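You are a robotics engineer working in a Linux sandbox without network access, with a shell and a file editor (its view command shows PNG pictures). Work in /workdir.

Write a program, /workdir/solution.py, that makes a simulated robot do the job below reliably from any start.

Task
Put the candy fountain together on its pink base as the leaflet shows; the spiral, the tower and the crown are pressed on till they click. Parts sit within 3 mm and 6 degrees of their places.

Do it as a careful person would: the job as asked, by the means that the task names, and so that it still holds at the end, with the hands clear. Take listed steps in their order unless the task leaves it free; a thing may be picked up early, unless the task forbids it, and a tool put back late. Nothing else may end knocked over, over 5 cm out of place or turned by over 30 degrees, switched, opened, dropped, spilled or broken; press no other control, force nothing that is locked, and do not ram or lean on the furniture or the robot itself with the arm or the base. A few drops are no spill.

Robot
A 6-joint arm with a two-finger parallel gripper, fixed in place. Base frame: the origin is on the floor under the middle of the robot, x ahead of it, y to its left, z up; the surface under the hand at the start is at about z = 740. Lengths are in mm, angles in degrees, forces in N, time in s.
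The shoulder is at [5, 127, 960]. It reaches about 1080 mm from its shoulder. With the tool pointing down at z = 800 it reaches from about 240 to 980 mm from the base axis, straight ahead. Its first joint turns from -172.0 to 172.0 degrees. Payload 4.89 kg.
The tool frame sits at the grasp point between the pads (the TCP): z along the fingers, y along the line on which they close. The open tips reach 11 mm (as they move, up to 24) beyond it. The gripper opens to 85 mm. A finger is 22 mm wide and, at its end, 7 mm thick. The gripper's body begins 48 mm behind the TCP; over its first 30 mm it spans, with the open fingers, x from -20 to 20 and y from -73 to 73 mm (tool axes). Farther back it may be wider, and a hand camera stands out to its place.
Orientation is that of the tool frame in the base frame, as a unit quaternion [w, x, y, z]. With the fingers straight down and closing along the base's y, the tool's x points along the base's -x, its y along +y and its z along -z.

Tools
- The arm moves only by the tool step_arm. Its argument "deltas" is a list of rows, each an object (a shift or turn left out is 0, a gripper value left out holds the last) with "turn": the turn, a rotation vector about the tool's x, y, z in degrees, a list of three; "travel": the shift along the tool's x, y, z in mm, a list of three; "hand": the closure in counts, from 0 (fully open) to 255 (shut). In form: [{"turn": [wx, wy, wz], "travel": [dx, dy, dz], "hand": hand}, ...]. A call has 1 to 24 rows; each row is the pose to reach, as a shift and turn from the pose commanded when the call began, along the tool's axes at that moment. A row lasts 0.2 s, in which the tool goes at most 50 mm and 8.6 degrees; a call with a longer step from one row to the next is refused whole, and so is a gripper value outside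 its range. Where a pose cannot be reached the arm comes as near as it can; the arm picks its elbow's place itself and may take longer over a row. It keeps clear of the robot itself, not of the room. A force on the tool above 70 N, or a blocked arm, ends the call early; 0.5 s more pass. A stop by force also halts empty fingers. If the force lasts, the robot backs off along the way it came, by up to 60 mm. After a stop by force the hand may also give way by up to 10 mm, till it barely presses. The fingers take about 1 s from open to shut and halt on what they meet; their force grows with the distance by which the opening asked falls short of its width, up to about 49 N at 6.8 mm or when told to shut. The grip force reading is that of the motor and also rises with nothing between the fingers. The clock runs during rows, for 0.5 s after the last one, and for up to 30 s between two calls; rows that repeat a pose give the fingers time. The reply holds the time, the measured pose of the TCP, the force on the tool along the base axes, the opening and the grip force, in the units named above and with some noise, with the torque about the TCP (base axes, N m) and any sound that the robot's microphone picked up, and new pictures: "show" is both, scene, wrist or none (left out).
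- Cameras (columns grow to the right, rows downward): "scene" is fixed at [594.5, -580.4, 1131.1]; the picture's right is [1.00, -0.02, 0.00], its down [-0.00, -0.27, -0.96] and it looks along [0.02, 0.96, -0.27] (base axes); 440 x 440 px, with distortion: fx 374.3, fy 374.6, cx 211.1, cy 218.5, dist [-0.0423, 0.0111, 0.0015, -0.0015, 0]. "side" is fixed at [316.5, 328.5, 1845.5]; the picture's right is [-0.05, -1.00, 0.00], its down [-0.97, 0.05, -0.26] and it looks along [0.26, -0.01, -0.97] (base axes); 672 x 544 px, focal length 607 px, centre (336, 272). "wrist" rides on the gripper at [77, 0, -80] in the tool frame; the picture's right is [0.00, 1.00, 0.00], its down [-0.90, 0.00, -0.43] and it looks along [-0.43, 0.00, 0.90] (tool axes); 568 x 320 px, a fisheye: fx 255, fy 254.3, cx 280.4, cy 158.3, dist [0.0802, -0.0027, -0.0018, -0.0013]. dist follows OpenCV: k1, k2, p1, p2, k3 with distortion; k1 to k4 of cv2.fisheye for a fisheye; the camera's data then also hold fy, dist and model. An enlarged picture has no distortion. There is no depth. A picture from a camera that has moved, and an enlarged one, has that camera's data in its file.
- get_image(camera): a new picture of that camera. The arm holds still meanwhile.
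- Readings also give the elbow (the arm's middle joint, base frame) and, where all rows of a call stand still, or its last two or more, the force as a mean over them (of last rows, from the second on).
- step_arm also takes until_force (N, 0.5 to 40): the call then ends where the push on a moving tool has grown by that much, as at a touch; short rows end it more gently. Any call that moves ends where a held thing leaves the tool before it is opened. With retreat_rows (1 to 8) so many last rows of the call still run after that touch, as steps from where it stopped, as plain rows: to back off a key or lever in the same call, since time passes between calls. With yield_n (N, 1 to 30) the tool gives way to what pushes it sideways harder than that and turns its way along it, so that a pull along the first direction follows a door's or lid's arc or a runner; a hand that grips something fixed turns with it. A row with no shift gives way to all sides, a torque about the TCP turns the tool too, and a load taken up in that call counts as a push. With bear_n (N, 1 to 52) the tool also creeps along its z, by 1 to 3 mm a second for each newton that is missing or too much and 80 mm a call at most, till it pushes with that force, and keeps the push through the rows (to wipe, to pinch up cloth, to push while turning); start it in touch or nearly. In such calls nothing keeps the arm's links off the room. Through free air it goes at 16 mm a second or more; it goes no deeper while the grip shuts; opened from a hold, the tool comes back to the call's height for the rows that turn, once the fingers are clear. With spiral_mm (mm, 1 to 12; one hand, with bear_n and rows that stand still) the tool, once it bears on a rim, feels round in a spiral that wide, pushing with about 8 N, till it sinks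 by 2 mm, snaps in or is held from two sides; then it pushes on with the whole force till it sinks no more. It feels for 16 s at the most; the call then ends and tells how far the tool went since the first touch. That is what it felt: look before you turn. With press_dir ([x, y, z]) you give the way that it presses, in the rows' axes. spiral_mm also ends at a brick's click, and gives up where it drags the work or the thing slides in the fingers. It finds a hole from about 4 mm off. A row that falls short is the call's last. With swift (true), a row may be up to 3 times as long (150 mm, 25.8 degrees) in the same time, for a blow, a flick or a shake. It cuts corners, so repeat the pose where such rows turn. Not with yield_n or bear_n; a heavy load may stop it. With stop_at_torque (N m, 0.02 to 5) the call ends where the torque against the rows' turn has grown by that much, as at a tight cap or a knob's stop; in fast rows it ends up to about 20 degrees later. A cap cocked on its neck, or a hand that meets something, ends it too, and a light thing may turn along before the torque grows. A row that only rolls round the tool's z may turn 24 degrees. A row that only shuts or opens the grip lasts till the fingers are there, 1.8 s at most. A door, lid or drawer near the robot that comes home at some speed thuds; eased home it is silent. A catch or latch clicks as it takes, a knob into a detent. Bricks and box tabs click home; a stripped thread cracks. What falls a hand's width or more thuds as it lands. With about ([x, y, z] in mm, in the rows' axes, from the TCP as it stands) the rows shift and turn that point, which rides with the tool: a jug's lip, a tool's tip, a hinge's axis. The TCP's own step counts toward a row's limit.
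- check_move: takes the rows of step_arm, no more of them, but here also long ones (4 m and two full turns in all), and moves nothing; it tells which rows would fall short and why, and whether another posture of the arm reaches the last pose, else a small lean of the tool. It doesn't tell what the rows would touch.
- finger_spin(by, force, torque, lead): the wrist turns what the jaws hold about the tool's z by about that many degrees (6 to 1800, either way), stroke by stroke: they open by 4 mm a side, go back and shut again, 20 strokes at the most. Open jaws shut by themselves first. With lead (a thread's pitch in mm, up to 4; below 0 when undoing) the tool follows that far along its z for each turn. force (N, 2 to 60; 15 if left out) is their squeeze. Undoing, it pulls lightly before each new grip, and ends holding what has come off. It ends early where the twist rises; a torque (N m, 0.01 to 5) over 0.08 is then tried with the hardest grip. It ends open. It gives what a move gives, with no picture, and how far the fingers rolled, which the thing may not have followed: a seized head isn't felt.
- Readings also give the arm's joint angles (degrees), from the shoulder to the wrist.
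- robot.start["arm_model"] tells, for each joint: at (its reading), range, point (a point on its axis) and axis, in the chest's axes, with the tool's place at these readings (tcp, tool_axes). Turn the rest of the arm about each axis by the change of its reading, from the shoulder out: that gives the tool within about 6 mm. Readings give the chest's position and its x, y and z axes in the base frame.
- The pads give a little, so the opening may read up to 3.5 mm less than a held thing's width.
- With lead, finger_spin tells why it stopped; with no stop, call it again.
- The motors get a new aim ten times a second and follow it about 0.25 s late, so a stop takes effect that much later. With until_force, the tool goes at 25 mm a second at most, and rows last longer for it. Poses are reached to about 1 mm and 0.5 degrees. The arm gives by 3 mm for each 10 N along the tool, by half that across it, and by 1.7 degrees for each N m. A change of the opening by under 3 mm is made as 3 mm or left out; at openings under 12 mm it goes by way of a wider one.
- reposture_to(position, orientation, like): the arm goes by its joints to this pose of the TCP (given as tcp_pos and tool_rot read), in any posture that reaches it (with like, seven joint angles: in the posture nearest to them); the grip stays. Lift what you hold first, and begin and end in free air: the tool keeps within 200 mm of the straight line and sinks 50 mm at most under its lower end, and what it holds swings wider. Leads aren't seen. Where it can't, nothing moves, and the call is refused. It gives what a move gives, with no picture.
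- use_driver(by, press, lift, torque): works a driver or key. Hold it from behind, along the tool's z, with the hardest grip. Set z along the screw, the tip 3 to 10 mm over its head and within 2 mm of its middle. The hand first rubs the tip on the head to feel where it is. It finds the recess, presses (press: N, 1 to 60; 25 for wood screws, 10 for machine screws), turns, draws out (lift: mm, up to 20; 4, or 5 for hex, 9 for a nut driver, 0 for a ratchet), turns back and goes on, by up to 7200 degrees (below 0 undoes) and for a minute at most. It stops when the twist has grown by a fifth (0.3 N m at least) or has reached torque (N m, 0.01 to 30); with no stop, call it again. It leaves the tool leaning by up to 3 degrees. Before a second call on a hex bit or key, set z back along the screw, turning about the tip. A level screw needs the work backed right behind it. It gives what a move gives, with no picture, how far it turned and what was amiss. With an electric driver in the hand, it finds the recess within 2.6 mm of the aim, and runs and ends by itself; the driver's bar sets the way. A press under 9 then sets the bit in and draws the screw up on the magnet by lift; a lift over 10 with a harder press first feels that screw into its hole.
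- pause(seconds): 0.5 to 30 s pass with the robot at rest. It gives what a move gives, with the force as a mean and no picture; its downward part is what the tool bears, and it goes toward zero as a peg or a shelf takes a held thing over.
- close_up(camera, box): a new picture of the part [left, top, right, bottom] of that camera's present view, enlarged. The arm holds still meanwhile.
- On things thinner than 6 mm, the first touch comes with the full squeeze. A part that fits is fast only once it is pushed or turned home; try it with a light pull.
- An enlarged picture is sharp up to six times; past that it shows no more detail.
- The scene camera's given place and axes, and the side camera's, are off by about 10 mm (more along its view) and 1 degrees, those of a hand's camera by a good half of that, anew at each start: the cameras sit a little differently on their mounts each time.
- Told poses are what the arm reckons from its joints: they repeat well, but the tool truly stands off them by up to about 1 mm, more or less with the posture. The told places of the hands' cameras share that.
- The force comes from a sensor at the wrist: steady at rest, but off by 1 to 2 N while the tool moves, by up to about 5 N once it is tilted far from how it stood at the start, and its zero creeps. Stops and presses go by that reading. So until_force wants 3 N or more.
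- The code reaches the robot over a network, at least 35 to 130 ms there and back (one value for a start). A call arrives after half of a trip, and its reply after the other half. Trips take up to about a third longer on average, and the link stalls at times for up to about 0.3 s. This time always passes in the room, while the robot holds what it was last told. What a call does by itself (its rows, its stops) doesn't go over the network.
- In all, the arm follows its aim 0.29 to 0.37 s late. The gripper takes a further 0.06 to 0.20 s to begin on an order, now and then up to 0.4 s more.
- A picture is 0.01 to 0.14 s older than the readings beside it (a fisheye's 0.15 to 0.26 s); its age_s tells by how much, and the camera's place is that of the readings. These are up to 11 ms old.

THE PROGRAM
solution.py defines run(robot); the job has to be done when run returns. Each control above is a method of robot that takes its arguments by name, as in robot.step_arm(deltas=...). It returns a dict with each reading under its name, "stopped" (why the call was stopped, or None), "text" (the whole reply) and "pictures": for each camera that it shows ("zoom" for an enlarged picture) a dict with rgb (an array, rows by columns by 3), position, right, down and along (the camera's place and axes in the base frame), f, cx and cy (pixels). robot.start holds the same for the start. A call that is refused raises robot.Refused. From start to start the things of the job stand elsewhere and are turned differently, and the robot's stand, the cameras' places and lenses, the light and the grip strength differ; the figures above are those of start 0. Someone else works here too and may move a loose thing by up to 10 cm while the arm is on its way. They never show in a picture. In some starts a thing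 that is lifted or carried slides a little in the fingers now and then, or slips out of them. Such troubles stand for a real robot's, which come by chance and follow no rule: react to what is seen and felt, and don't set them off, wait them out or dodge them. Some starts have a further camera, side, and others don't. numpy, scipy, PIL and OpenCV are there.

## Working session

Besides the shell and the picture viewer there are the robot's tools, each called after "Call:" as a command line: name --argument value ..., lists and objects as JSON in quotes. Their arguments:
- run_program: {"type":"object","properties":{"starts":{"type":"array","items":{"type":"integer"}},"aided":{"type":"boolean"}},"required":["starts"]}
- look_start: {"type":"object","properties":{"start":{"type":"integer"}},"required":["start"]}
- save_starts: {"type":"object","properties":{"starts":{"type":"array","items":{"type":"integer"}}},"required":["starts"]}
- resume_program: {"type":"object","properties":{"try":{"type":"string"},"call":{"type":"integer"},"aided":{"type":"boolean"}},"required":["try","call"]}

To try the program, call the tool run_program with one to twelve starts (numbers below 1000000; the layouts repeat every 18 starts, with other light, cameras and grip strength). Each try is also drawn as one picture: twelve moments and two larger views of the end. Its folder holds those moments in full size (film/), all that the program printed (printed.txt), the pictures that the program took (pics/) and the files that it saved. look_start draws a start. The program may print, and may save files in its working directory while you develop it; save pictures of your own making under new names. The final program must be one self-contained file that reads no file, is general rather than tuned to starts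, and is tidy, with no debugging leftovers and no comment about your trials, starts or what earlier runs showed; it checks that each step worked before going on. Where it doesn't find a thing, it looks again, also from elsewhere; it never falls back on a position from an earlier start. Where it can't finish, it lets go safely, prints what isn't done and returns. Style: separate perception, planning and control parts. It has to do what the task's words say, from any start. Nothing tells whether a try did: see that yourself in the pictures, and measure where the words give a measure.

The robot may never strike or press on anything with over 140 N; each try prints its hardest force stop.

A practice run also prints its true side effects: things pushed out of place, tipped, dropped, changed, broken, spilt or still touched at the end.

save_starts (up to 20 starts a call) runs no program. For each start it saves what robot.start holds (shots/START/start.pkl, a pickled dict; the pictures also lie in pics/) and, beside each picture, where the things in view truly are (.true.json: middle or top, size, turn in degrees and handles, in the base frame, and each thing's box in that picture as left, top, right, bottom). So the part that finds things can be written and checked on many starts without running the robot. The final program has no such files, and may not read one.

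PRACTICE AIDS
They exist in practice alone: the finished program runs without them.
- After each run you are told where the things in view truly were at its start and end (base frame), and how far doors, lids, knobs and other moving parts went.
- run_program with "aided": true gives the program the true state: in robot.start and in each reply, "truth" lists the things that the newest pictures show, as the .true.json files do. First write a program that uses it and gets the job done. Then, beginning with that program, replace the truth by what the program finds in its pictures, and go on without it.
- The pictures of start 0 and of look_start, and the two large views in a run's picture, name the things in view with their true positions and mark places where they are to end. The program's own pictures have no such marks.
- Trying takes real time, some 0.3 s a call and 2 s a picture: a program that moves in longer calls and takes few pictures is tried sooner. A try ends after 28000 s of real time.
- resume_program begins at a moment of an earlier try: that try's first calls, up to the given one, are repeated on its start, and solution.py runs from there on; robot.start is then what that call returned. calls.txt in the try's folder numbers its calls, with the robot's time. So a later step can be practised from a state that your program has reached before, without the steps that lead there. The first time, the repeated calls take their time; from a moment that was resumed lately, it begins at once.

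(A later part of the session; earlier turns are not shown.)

View /workdir/view/side_0.png

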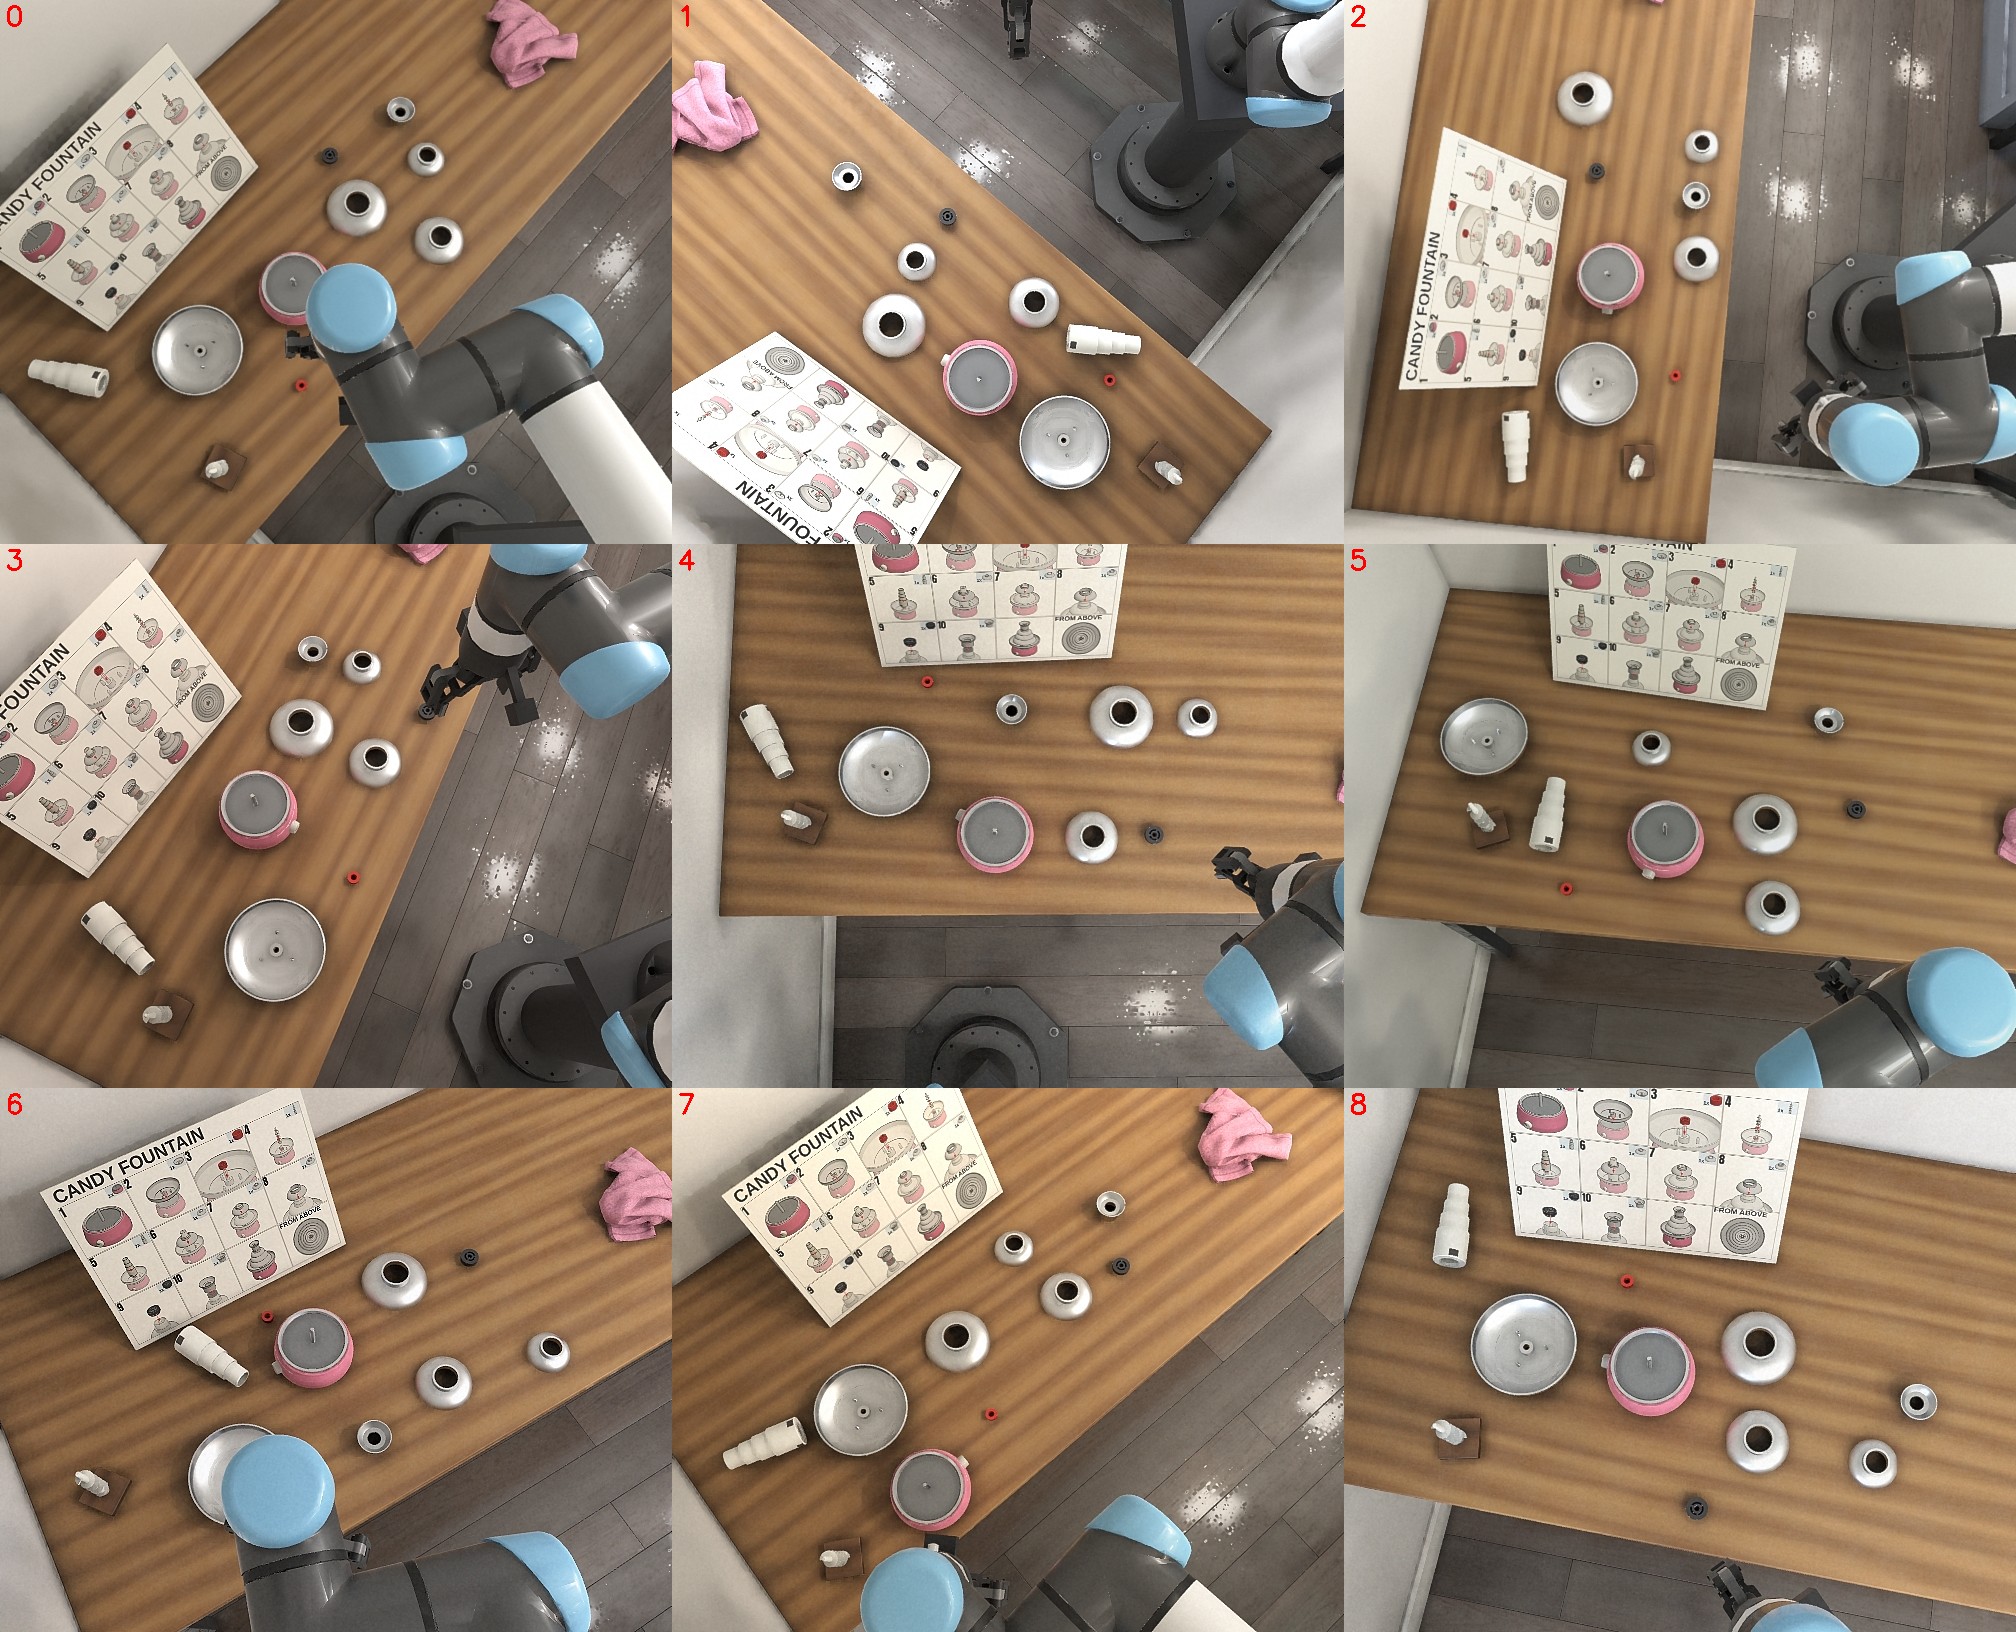

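View /workdir/view/side_1.png

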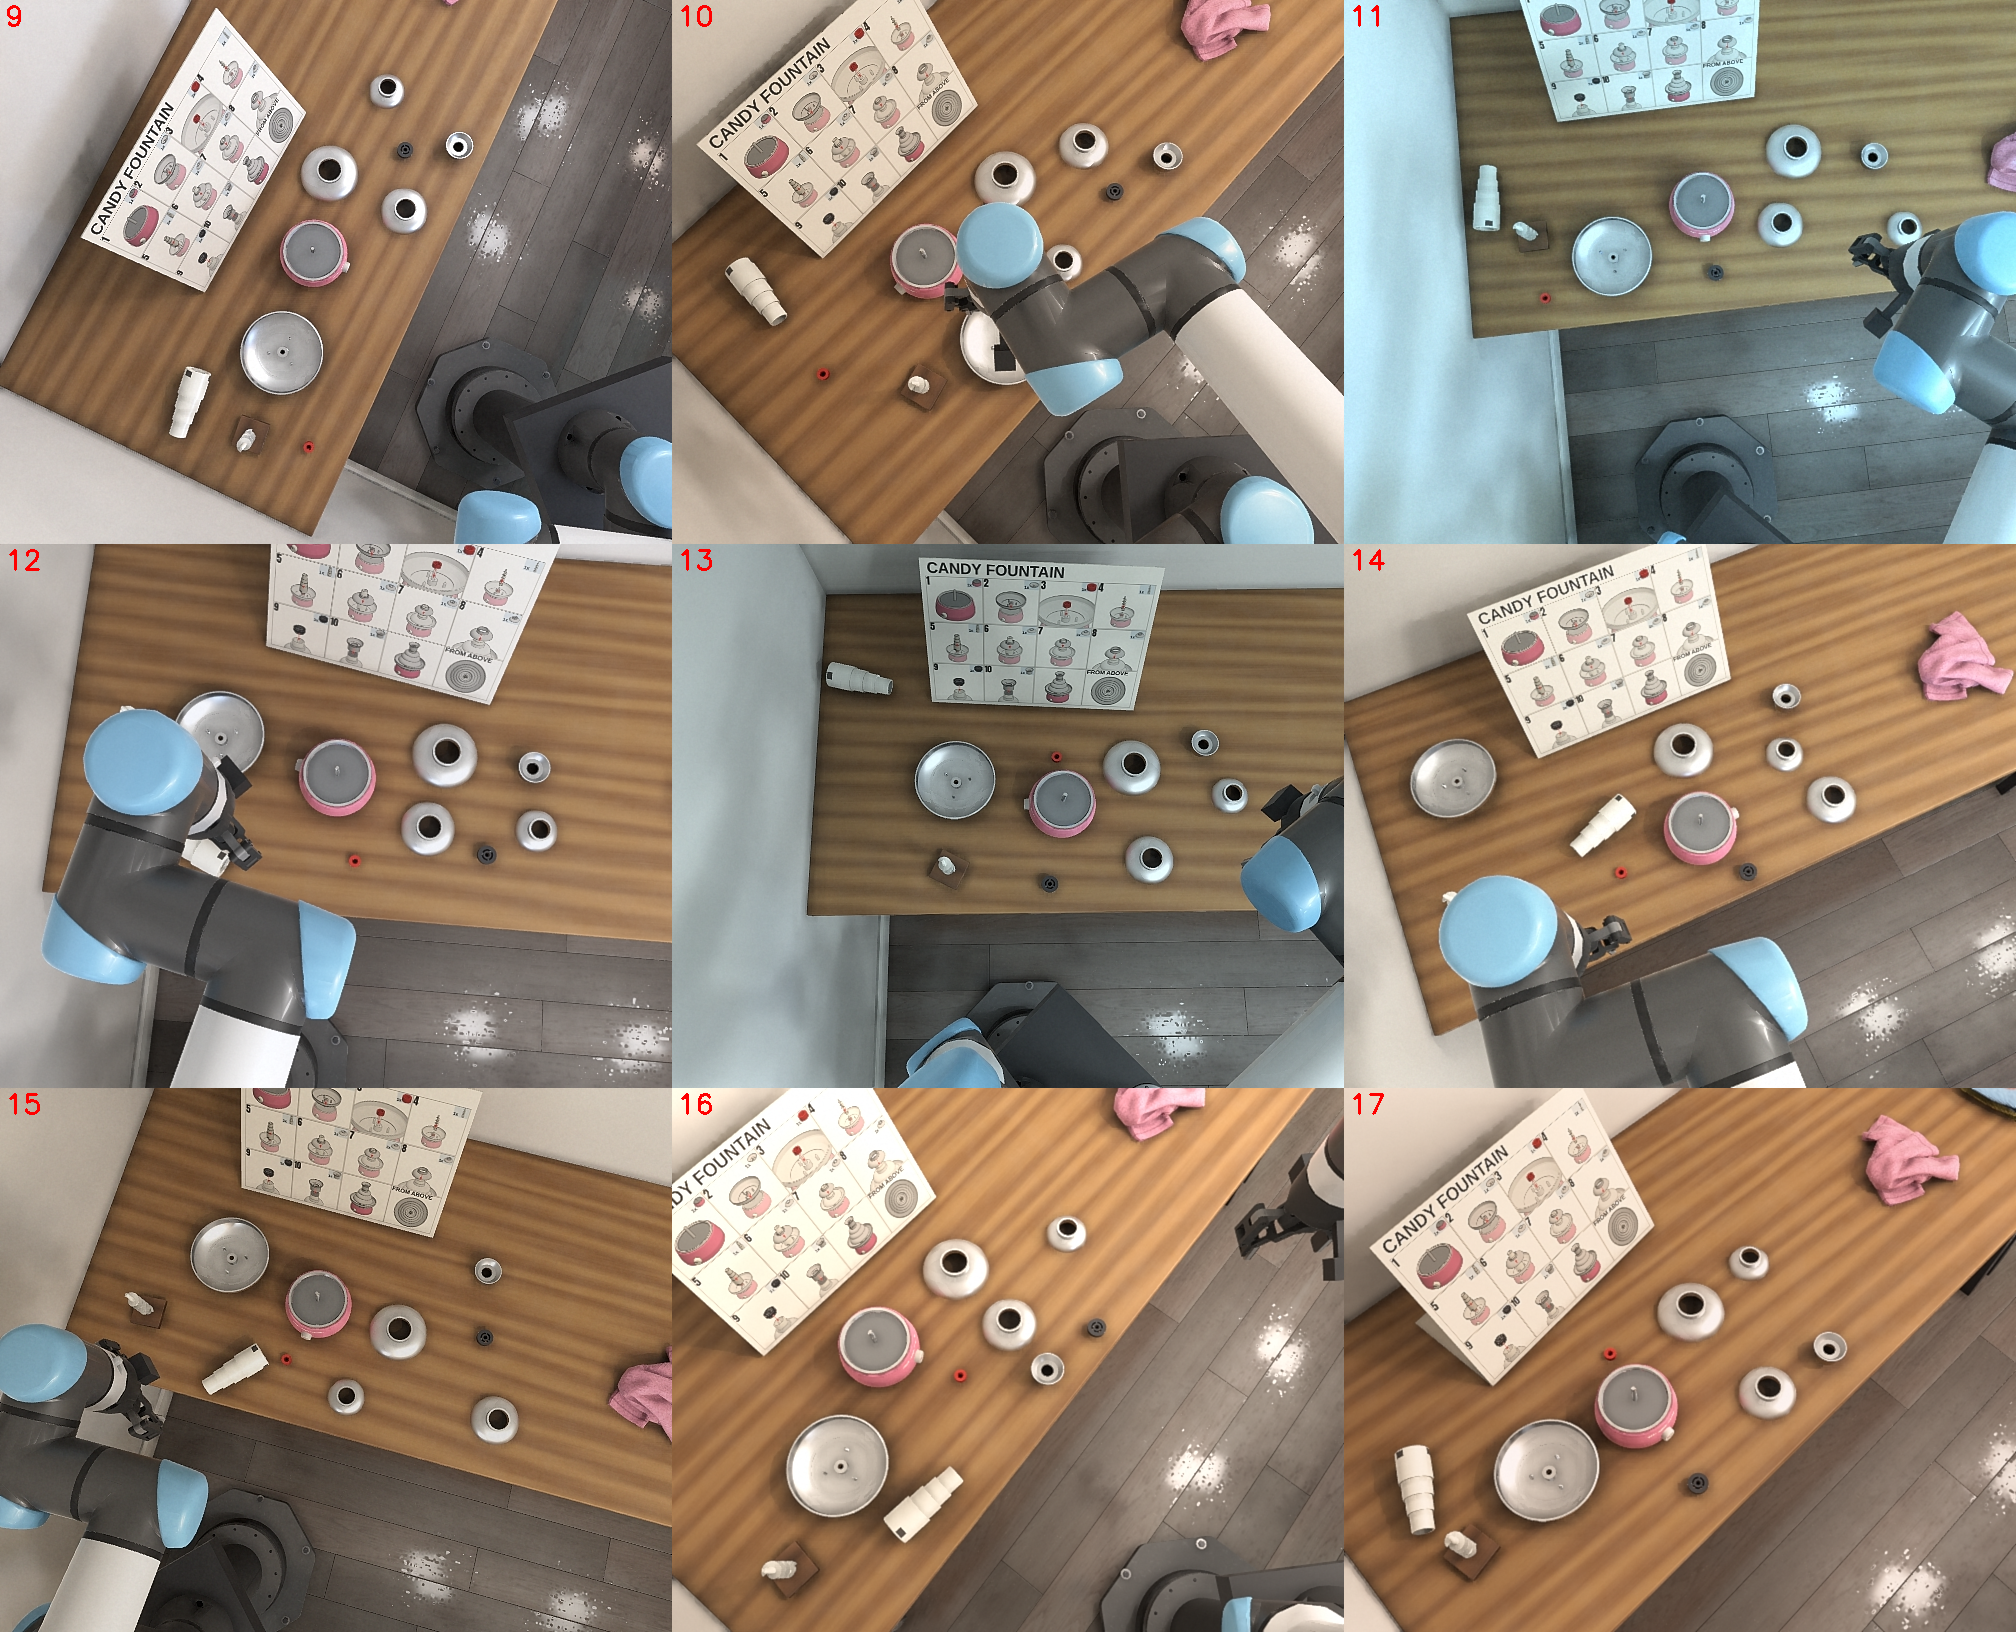

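View /workdir/view/scene_0.png

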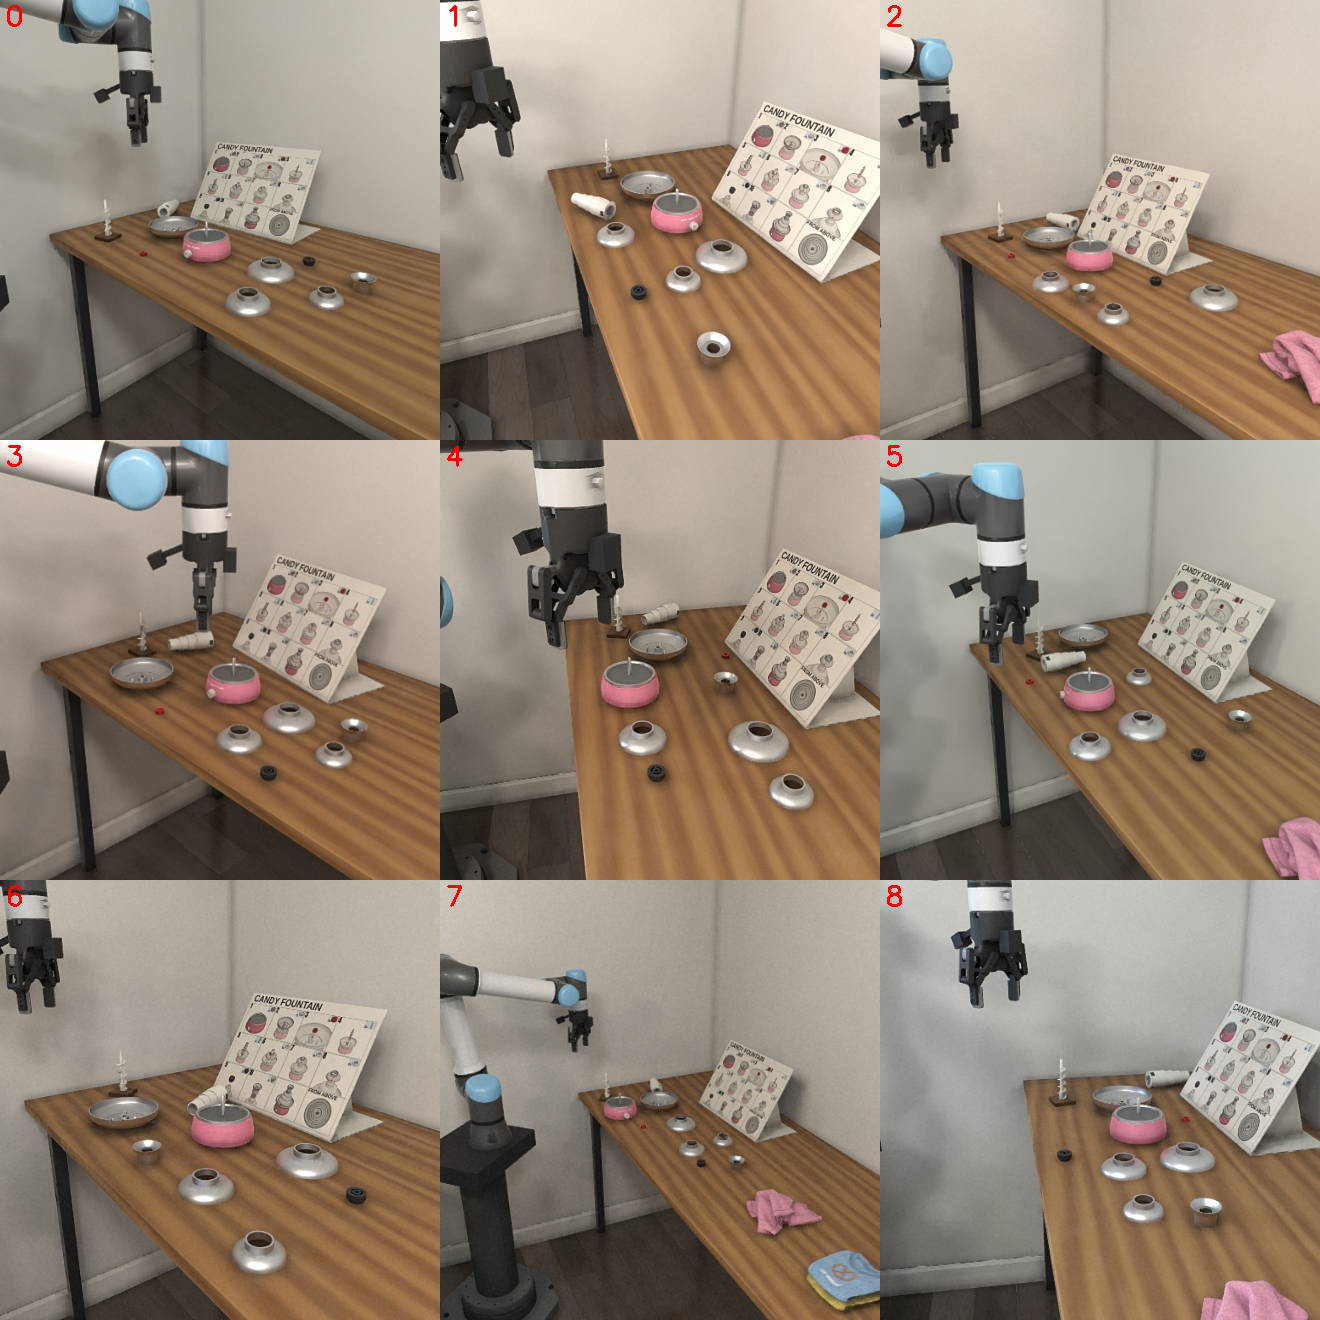

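View /workdir/view/scene_1.png

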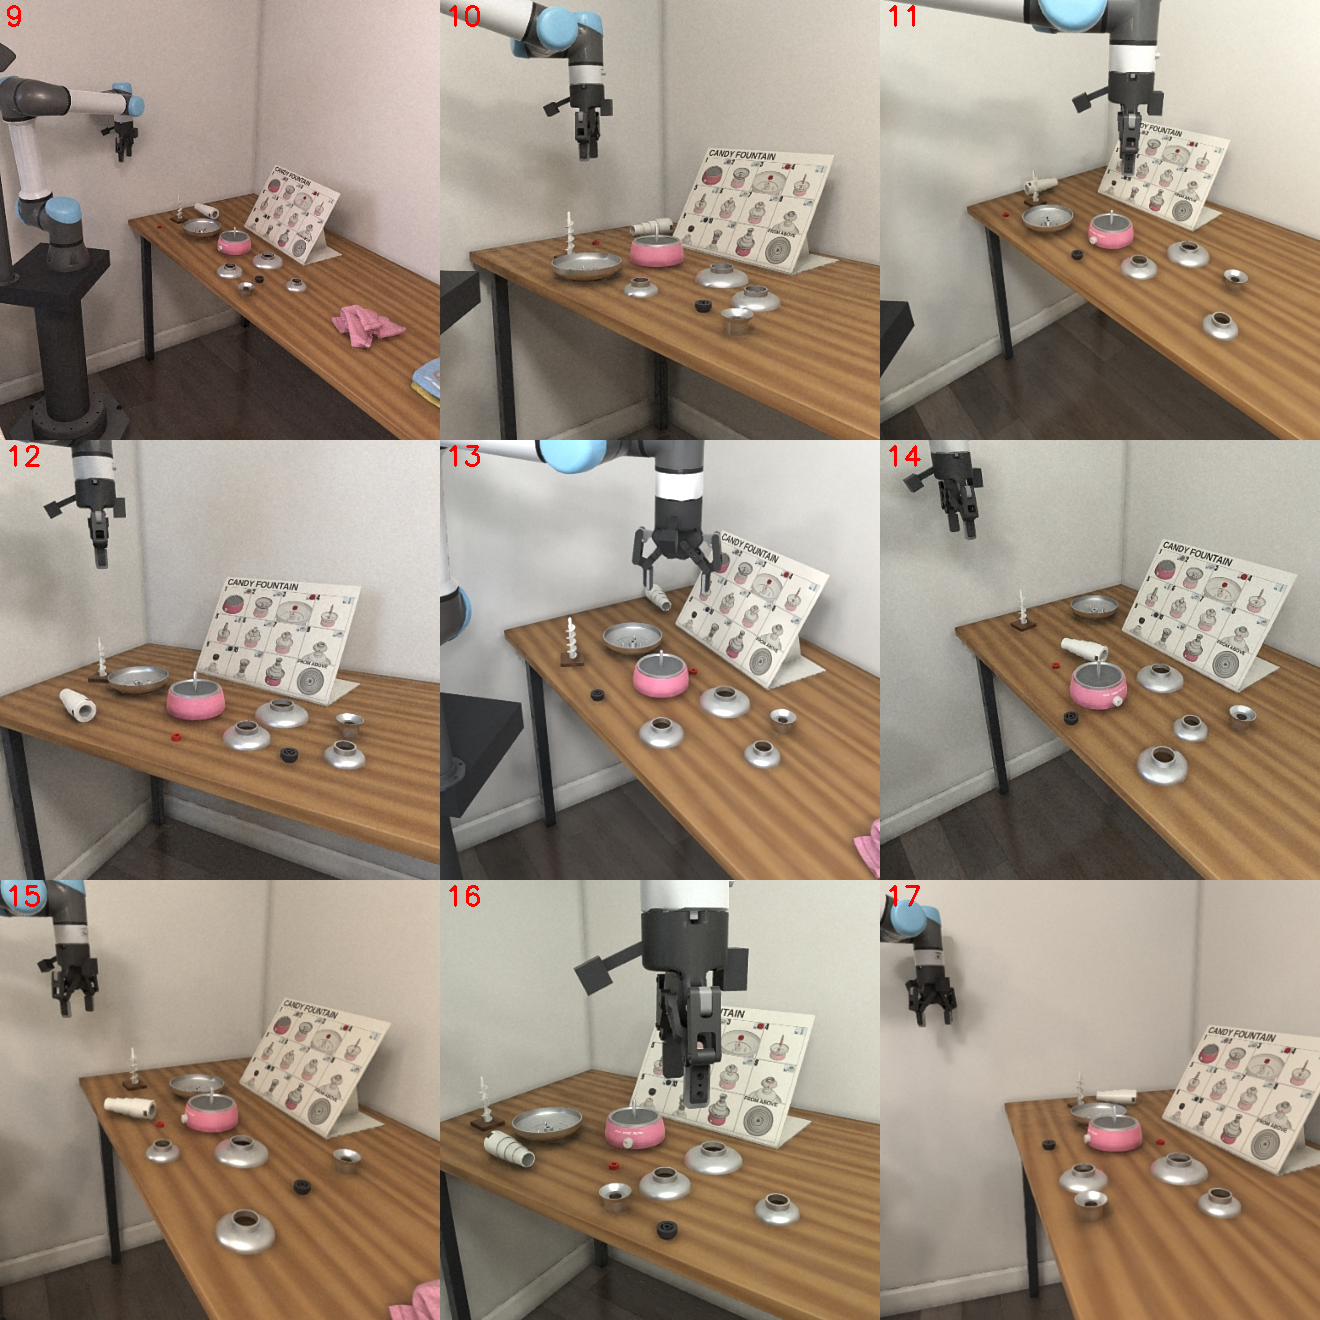

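```bash
cd /workdir; cat > lib0.py <<'EOF'
import numpy as np, cv2, pickle, json
from scipy.spatial.transform import Rotation as Rot
def qmat(q): return Rot.from_quat([q[1],q[2],q[3],q[0]]).as_matrix()
def frame(z, y):
    z=np.array(z,float); z/=np.linalg.norm(z)
    y=np.array(y,float); y-=z*(y@z); y/=np.linalg.norm(y)
    return np.column_stack([np.cross(y,z),y,z])
def down(yaw, pitch=0):
    R=Rot.from_euler('z',yaw,degrees=True).as_matrix()@np.diag([-1.,1,-1])
    return R@Rot.from_euler('y',pitch,degrees=True).as_matrix()
class Arm:
    def __init__(s,robot):
        s.r=robot; s.last=robot.start; s.n=0
    @property
    def p(s): return np.array(s.last['tcp_pos'],float)
    @property
    def R(s): return qmat(s.last['tool_rot'])
    def move(s,p,R=None,hand=None,step=40,ang=7,**kw):
        p=np.array(p,float)
        if R is None: R=s.R
        while True:
            p0,R0=s.p,s.R
            d=R0.T@(p-p0); w=Rot.from_matrix(R0.T@R).as_rotvec(degrees=True)
            n=int(max(1,np.ceil(np.linalg.norm(d)/step),np.ceil(np.linalg.norm(w)/ang)))
            rows=[{'travel':list(map(float,d*k/n)),'turn':list(map(float,w*k/n))} for k in range(1,min(n,24)+1)]
            if hand is not None:
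                for r in rows: r['hand']=hand
            s.last=s.r.step_arm(deltas=rows,**kw)
            if n<=24 or s.last['stopped']: return s.last
    def save(s,pic,name):
        cv2.imwrite(name+'.png',pic['rgb'][:,:,::-1])
        pickle.dump({'pic':pic,'p':s.p,'R':s.R,'opening':s.last['opening']},open(name+'.pkl','wb'))
    def zoom(s,box,name,cam='wrist'):
        r=s.r.close_up(camera=cam,box=[int(b) for b in box]); s.save(r['pictures']['zoom'],name); return r
    def shot(s,name,cam='wrist'):
        r=s.r.get_image(camera=cam); s.save(r['pictures'][cam],name); return r
    def look(s,target,dist,yaw,elev):
        v=np.array([np.cos(np.radians(yaw))*np.cos(np.radians(elev)),np.sin(np.radians(yaw))*np.cos(np.radians(elev)),-np.sin(np.radians(elev))])
        R=down(yaw,-(90-25.4-elev))
        cam=np.array(target)-dist*v
        s.move(cam-R@np.array([77,0,-80.]),R)
EOF
cat lib0.py > solution.py; cat >> solution.py <<'EOF'
def run(robot):
    a=Arm(robot)
    print(robot.start.get('truth'))
    print([m for m in dir(robot) if not m.startswith('_')])
    a.move([520,480,1080],down(45))
    print(a.last['text'])
    a.look([790,690,860],330,45,45)
    print(a.last['text'])
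    r=a.shot('leaf')
    print(r['text']); print(r.keys())
    r=a.zoom([140,0,430,290],'leaf_z')
    print(r['text']); print({k:v for k,v in r['pictures']['zoom'].items() if k!='rgb'}, r['pictures']['zoom']['rgb'].shape)
    r=a.zoom([0,40,260,330],'leaf_side',cam='side')
    print({k:v for k,v in r['pictures']['zoom'].items() if k!='rgb'}, r['pictures']['zoom']['rgb'].shape)
EOF
```

```text
(no output)
```

Call:
run_program --starts '[0]' --aided true

```text
start 0: the program ran to its end; ended at 4 s after 5 calls; force stops 0; side effects: none; picture: runs/002_start0/film.png
truly, at the start (base frame, mm): fountain base middle [583.0, 382.0, 787.0], turned -45.0 degrees; fountain basin middle [480.0, 559.0, 758.0], turned 36.0 degrees; spindle seal middle [411.0, 379.0, 744.0], turned 42.0 degrees; large tier middle [745.0, 261.0, 756.0], turned -36.0 degrees; medium tier middle [672.0, 109.0, 754.0], turned -77.0 degrees; small tier middle [840.0, 120.0, 753.0], turned 133.0 degrees; spiral guide middle [853.0, 309.0, 748.0], turned -9.0 degrees; spiral feeder middle [278.0, 519.0, 808.0], turned -27.0 degrees; fountain tower middle [445.0, 789.0, 765.0], turned 75.0 degrees; fountain crown middle [936.0, 165.0, 756.0], turned -4.0 degrees; drying peg middle [278.0, 519.0, 753.0], turned -27.0 degrees
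truly, at the end (base frame, mm): fountain base middle [583.0, 382.0, 787.0], turned -45.0 degrees; fountain basin middle [480.0, 559.0, 758.0], turned 36.0 degrees; spindle seal middle [411.0, 379.0, 744.0], turned 42.0 degrees; large tier middle [745.0, 261.0, 756.0], turned -36.0 degrees; medium tier middle [672.0, 109.0, 754.0], turned -77.0 degrees; small tier middle [840.0, 120.0, 753.0], turned 133.0 degrees; spiral guide middle [853.0, 309.0, 748.0], turned -9.0 degrees; spiral feeder middle [278.0, 519.0, 808.0], turned -27.0 degrees; fountain tower middle [445.0, 789.0, 765.0], turned 75.0 degrees; fountain crown middle [936.0, 165.0, 756.0], turned -4.0 degrees; leaflet middle [745.0, 662.0, 873.0], turned -42.0 degrees
'tilt': 0, 'foot_top_z': [740.0, 772.0]}, {'name': 'medium tier', 'centre': [672.0, 109.0, 754.0], 'size': [99.0, 99.0, 29.0], 'yaw': -77.0, 'tilt': 0, 'foot_top_z': [740.0, 769.0]}, {'name': 'small tier', 'centre': [840.0, 120.0, 753.0], 'size': [77.0, 77.0, 26.0], 'yaw': 133.0, 'tilt': 0, 'foot_top_z': [740.0, 766.0]}, {'name': 'spiral guide', 'centre': [853.0, 309.0, 748.0], 'size': [32.0, 32.0, 16.0], 'yaw': -9.0, 'tilt': 0, 'foot_top_z': [740.0, 756.0]}, {'name': 'spiral feeder', 'centre': [278.0, 519.0, 808.0], 'size': [24.0, 24.0, 112.0], 'yaw': -27.0, 'tilt': 0, 'foot_top_z': [752.0, 864.0]}, {'name': 'fountain tower', 'centre': [445.0, 789.0, 765.0], 'size': [50.0, 50.0, 128.0], 'yaw': 75.0, 'tilt': 90, 'foot_top_z': [740.0, 790.0]}, {'name': 'fountain crown', 'centre': [936.0, 165.0, 756.0], 'size': [54.0, 54.0, 32.0], 'yaw': -4.0, 'tilt': 0, 'foot_top_z': [740.0, 772.0]}, {'name': 'drying peg', 'centre': [278.0, 519.0, 753.0], 'size': [60.0, 60.0, 26.0], 'yaw': -27.0, 'tilt': 0, 'foot_top_z': [740.0, 766.0]}]
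['Refused', 'start']
time_s: 2.1
tcp_pos: [520.1, 480.1, 1080.3]
tool_rot: [0.0, -0.382, 0.924, -0.002]
wrist_force: [-0.5, 0.1, 0.0]
ft_torque: [-0.02, -0.09, 0.0]
opening: 85.3
grip_force: 0.0
joint angles: [34.7, 22.3, 0.0, 72.2, 94.5, 90.2, -10.3]
elbow: [187.9, 96.9, 1353.2]
joints allow a turn about the tool's z of: [180.0, -160.0]
chest position: [-0.2, 0.2, 960.1]
chest axes: [[1.0, 0.0, 0.0], [0.0, 1.0, 0.0], [0.0, 0.0, 1.0]]
time_s: 4.0
tcp_pos: [695.5, 595.3, 1045.1]
tool_rot: [0.156, -0.377, 0.911, 0.067]
wrist_force: [0.0, -0.8, 0.1]
ft_torque: [0.1, 0.0, 0.03]
opening: 85.3
grip_force: 0.1
joint angles: [33.1, 43.6, 0.0, 50.3, 113.0, 85.9, -11.1]
elbow: [302.0, 166.0, 1267.9]
joints allow a turn about the tool's z of: [180.0, -160.0]
chest position: [-0.2, 0.2, 960.1]
chest axes: [[1.0, 0.0, 0.0], [0.0, 1.0, 0.0], [0.0, 0.0, 1.0]]
taken
dict_keys(['stopped', 'text', 'taken', 'truth', 'pictures'])
1.59 times; it has an f, cx and cy of its own
{'position': array([ 625.7,  524.7, 1094. ]), 'right': array([-0.707 ,  0.7072,  0.0049]), 'down': array([0.5022, 0.4971, 0.7076]), 'along': array([ 0.498 ,  0.5027, -0.7066]), 'f': 406.2, 'cx': 272.9, 'cy': 315.1, 'age_s': 0.185} (568, 568, 3)
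{'position': array([ 316.5,  328.5, 1845.5]), 'right': array([-0.0484, -0.9988,  0.    ]), 'down': array([-0.9654,  0.0468, -0.2564]), 'along': array([ 0.2561, -0.0124, -0.9666]), 'f': 1138.0, 'cx': 630.3, 'cy': 435.2, 'age_s': 0.121} (544, 672, 3)
```

```bash
cd /workdir; ls -R runs/002_start0 | head -40; cat runs/002_start0/calls.txt
```

```text
runs/002_start0:
calls.txt
film
film.png
leaf.pkl
leaf.png
leaf_side.pkl
leaf_side.png
leaf_z.pkl
leaf_z.png
pics
printed.txt
solution.py

runs/002_start0/film:
00_0s.png
01_0s.png
02_0s.png
03_0s.png
04_0s.png
05_0s.png
06_4s.png
07_4s.png
08_4s.png
09_4s.png
10_4s.png
11_4s.png

runs/002_start0/pics:
000_scene.json
000_scene.png
000_side.json
000_side.png
000_wrist.json
000_wrist.png
003_wrist.json
003_wrist.png
004_zoom.json
004_zoom.png
005_zoom.json
1 2.1 s step_arm
2 4.0 s step_arm
3 4.0 s get_image
4 4.1 s close_up
5 4.2 s close_up
```

View /workdir/runs/002_start0/film.png

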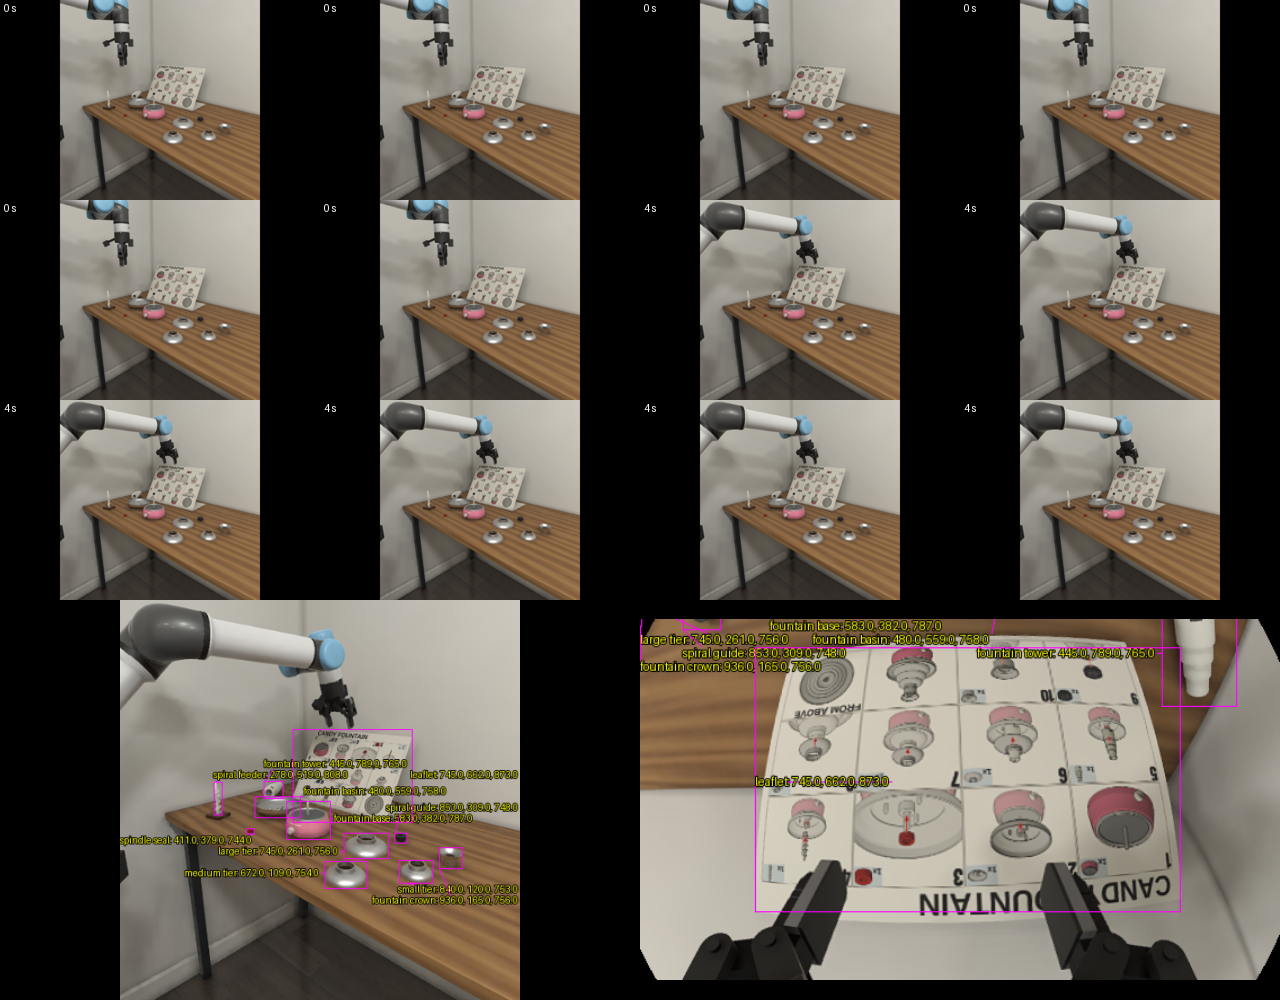

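```bash
cd /workdir; cat >> lib0.py <<'EOF'
    def wproj(s,X):
        pic=s.r.start['pictures']['wrist']
        R0=qmat(s.r.start['tool_rot']); p0=np.array(s.r.start['tcp_pos'])
        A=np.array([pic['right'],pic['down'],pic['along']])@R0@s.R.T
        c=s.p+s.R@R0.T@(pic['position']-p0)
        v=A@(np.array(X,float)-c)
        r=np.hypot(v[0],v[1]); th=np.arctan2(r,v[2]); k=pic['dist']
        td=th*(1+k[0]*th**2+k[1]*th**4+k[2]*th**6+k[3]*th**8)
        return np.array([pic['cx']+pic['f']*td*v[0]/max(r,1e-9),pic['cy']+pic['fy']*td*v[1]/max(r,1e-9)]),np.linalg.norm(v)
    def zoom_at(s,X,rad,name):
        uv,d=s.wproj(X); h=255*rad/d
        return s.zoom([max(0,uv[0]-h),max(0,uv[1]-h),min(568,uv[0]+h),min(320,uv[1]+h)],name)
EOF
cat lib0.py > solution.py; cat >> solution.py <<'EOF'
def run(robot):
    a=Arm(robot)
    T={t['name']:t for t in robot.start['truth']}
    a.move([520,480,1080],down(45))
    a.look([745,662,873],380,48,35)
    r=a.shot('leaf')
    for i in range(4):
        for j in range(3):
            u=np.array([np.cos(np.radians(-42)),np.sin(np.radians(-42)),0]); n=np.array([-u[1],u[0],0])
            up=0.5*n+np.array([0,0,0.866])
            X=np.array([745,662,873])+u*(i-1.5)*100+up*((1-j)*90-15)
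            a.zoom_at(X,62,f'cell_{j}{i}')
    a.move([520,480,1080],down(45))
    for n,t in T.items():
        if n in('leaflet',): continue
        c=np.array(t['centre']); yaw=np.degrees(np.arctan2(c[1],c[0]))
        rad=max(t['size'])*0.62+5
        nm=n.split()[-1] if 'tier' not in n else n.split()[0]
        a.look(c,260,yaw,85); a.zoom_at(c,rad,nm+'_top')
        if nm=='basin': a.zoom_at(c,32,nm+'_topc')
        a.look(c,280,yaw,50); a.zoom_at(c,rad,nm+'_obl')
        if nm=='basin': a.zoom_at(c,32,nm+'_oblc')
        if nm=='base': a.zoom_at(c+[0,0,30],32,nm+'_oblc')
        print(n,a.last['stopped'],a.last['joint angles'])
        a.move(a.p+[0,0,60],down(yaw))
    a.move([430,200,1080],down(0))
    pic=robot.start['pictures']['scene']
    for n,t in T.items():
        if n in('leaflet',): continue
        nm=n.split()[-1] if 'tier' not in n else n.split()[0]
        v=np.array([pic['right'],pic['down'],pic['along']])@(np.array(t['centre'])-pic['position'])
        u=pic['cx']+pic['f']*v[0]/v[2]; w=pic['cy']+pic['f']*v[1]/v[2]
        a.zoom([u-37,w-37,u+37,w+37],nm+'_scene','scene')
EOF
```

```text
(no output)
```

Call:
run_program --starts '[0]' --aided true

```text
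start 0: the program ran to its end; ended at 77 s after 86 calls; force stops 0; side effects: none; picture: runs/003_start0/film.png
truly, at the start (base frame, mm): fountain base middle [583.0, 382.0, 787.0], turned -45.0 degrees; fountain basin middle [480.0, 559.0, 758.0], turned 36.0 degrees; spindle seal middle [411.0, 379.0, 744.0], turned 42.0 degrees; large tier middle [745.0, 261.0, 756.0], turned -36.0 degrees; medium tier middle [672.0, 109.0, 754.0], turned -77.0 degrees; small tier middle [840.0, 120.0, 753.0], turned 133.0 degrees; spiral guide middle [853.0, 309.0, 748.0], turned -9.0 degrees; spiral feeder middle [278.0, 519.0, 808.0], turned -27.0 degrees; fountain tower middle [445.0, 789.0, 765.0], turned 75.0 degrees; fountain crown middle [936.0, 165.0, 756.0], turned -4.0 degrees; drying peg middle [278.0, 519.0, 753.0], turned -27.0 degrees
truly, at the end (base frame, mm): fountain base middle [583.0, 382.0, 787.0], turned -45.0 degrees; fountain basin middle [480.0, 559.0, 758.0], turned 36.0 degrees; spindle seal middle [411.0, 379.0, 744.0], turned 42.0 degrees; large tier middle [745.0, 261.0, 756.0], turned -36.0 degrees; medium tier middle [672.0, 109.0, 754.0], turned -77.0 degrees; small tier middle [840.0, 120.0, 753.0], turned 133.0 degrees; spiral guide middle [853.0, 309.0, 748.0], turned -9.0 degrees; spiral feeder middle [278.0, 519.0, 808.0], turned -27.0 degrees; fountain tower middle [445.0, 789.0, 765.0], turned 75.0 degrees; fountain crown middle [936.0, 165.0, 756.0], turned -4.0 degrees
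fountain base None [21.6, 9.0, 0.0, 116.4, 139.8, 87.5, -11.3]
fountain basin None [40.0, 17.8, 0.0, 110.0, 142.3, 87.7, -9.0]
spindle seal None [28.0, -4.3, 0.0, 138.4, 148.1, 86.5, -14.3]
large tier None [8.0, 21.9, 0.0, 104.5, 140.6, 86.9, -10.8]
medium tier None [-5.9, 8.9, 0.0, 122.6, 145.8, 86.2, -14.7]
small tier None [-3.0, 28.7, 0.0, 94.0, 136.7, 87.4, -10.8]
spiral guide None [10.6, 36.4, 0.0, 82.2, 132.8, 87.5, -8.9]
spiral feeder None [50.2, -4.6, 0.0, 127.3, 137.7, 86.9, -11.1]
fountain tower None [54.1, 38.6, 0.0, 75.6, 128.6, 88.2, -6.6]
fountain crown None [0.4, 40.7, 0.0, 73.3, 128.4, 87.6, -9.2]
drying peg None [50.3, 1.4, 0.0, 131.5, 147.5, 87.1, -11.4]
```

```bash
cd /workdir; cat > mont.py <<'EOF'
import sys, cv2, numpy as np, os
def mont(files,out,cols=4,size=400,rot=False,label=True):
    L=[]
    for f in files:
        im=cv2.imread(f) if isinstance(f,str) else f
        if im is None: im=np.zeros((size,size,3),np.uint8)
        if rot: im=im[::-1,::-1].copy()
        s=size/max(im.shape[:2]); im=cv2.resize(im,None,fx=s,fy=s,interpolation=cv2.INTER_AREA if s<1 else cv2.INTER_CUBIC)
        if label and isinstance(f,str): cv2.putText(im,os.path.basename(f)[:-4],(3,14),0,0.5,(0,255,255),1)
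        L.append(im)
    H=max(x.shape[0] for x in L); W=max(x.shape[1] for x in L)
    L=[cv2.copyMakeBorder(x,0,H-x.shape[0],0,W-x.shape[1],0) for x in L]
    while len(L)%cols: L.append(np.zeros_like(L[0]))
    cv2.imwrite(out,np.vstack([np.hstack(L[i:i+cols]) for i in range(0,len(L),cols)]))
if __name__=='__main__':
    mont(sys.argv[5:],sys.argv[1],int(sys.argv[2]),int(sys.argv[3]),sys.argv[4]=='r')
EOF
python3 mont.py view/a.png 4 450 r runs/003_start0/cell_*.png
cd runs/003_start0; python3 ../../mont.py ../../view/b.png 4 480 r base_top.png base_obl.png base_oblc.png base_scene.png basin_top.png basin_obl.png basin_topc.png basin_oblc.png tower_top.png tower_obl.png feeder_top.png feeder_obl.png
```

```text
(no output)
```

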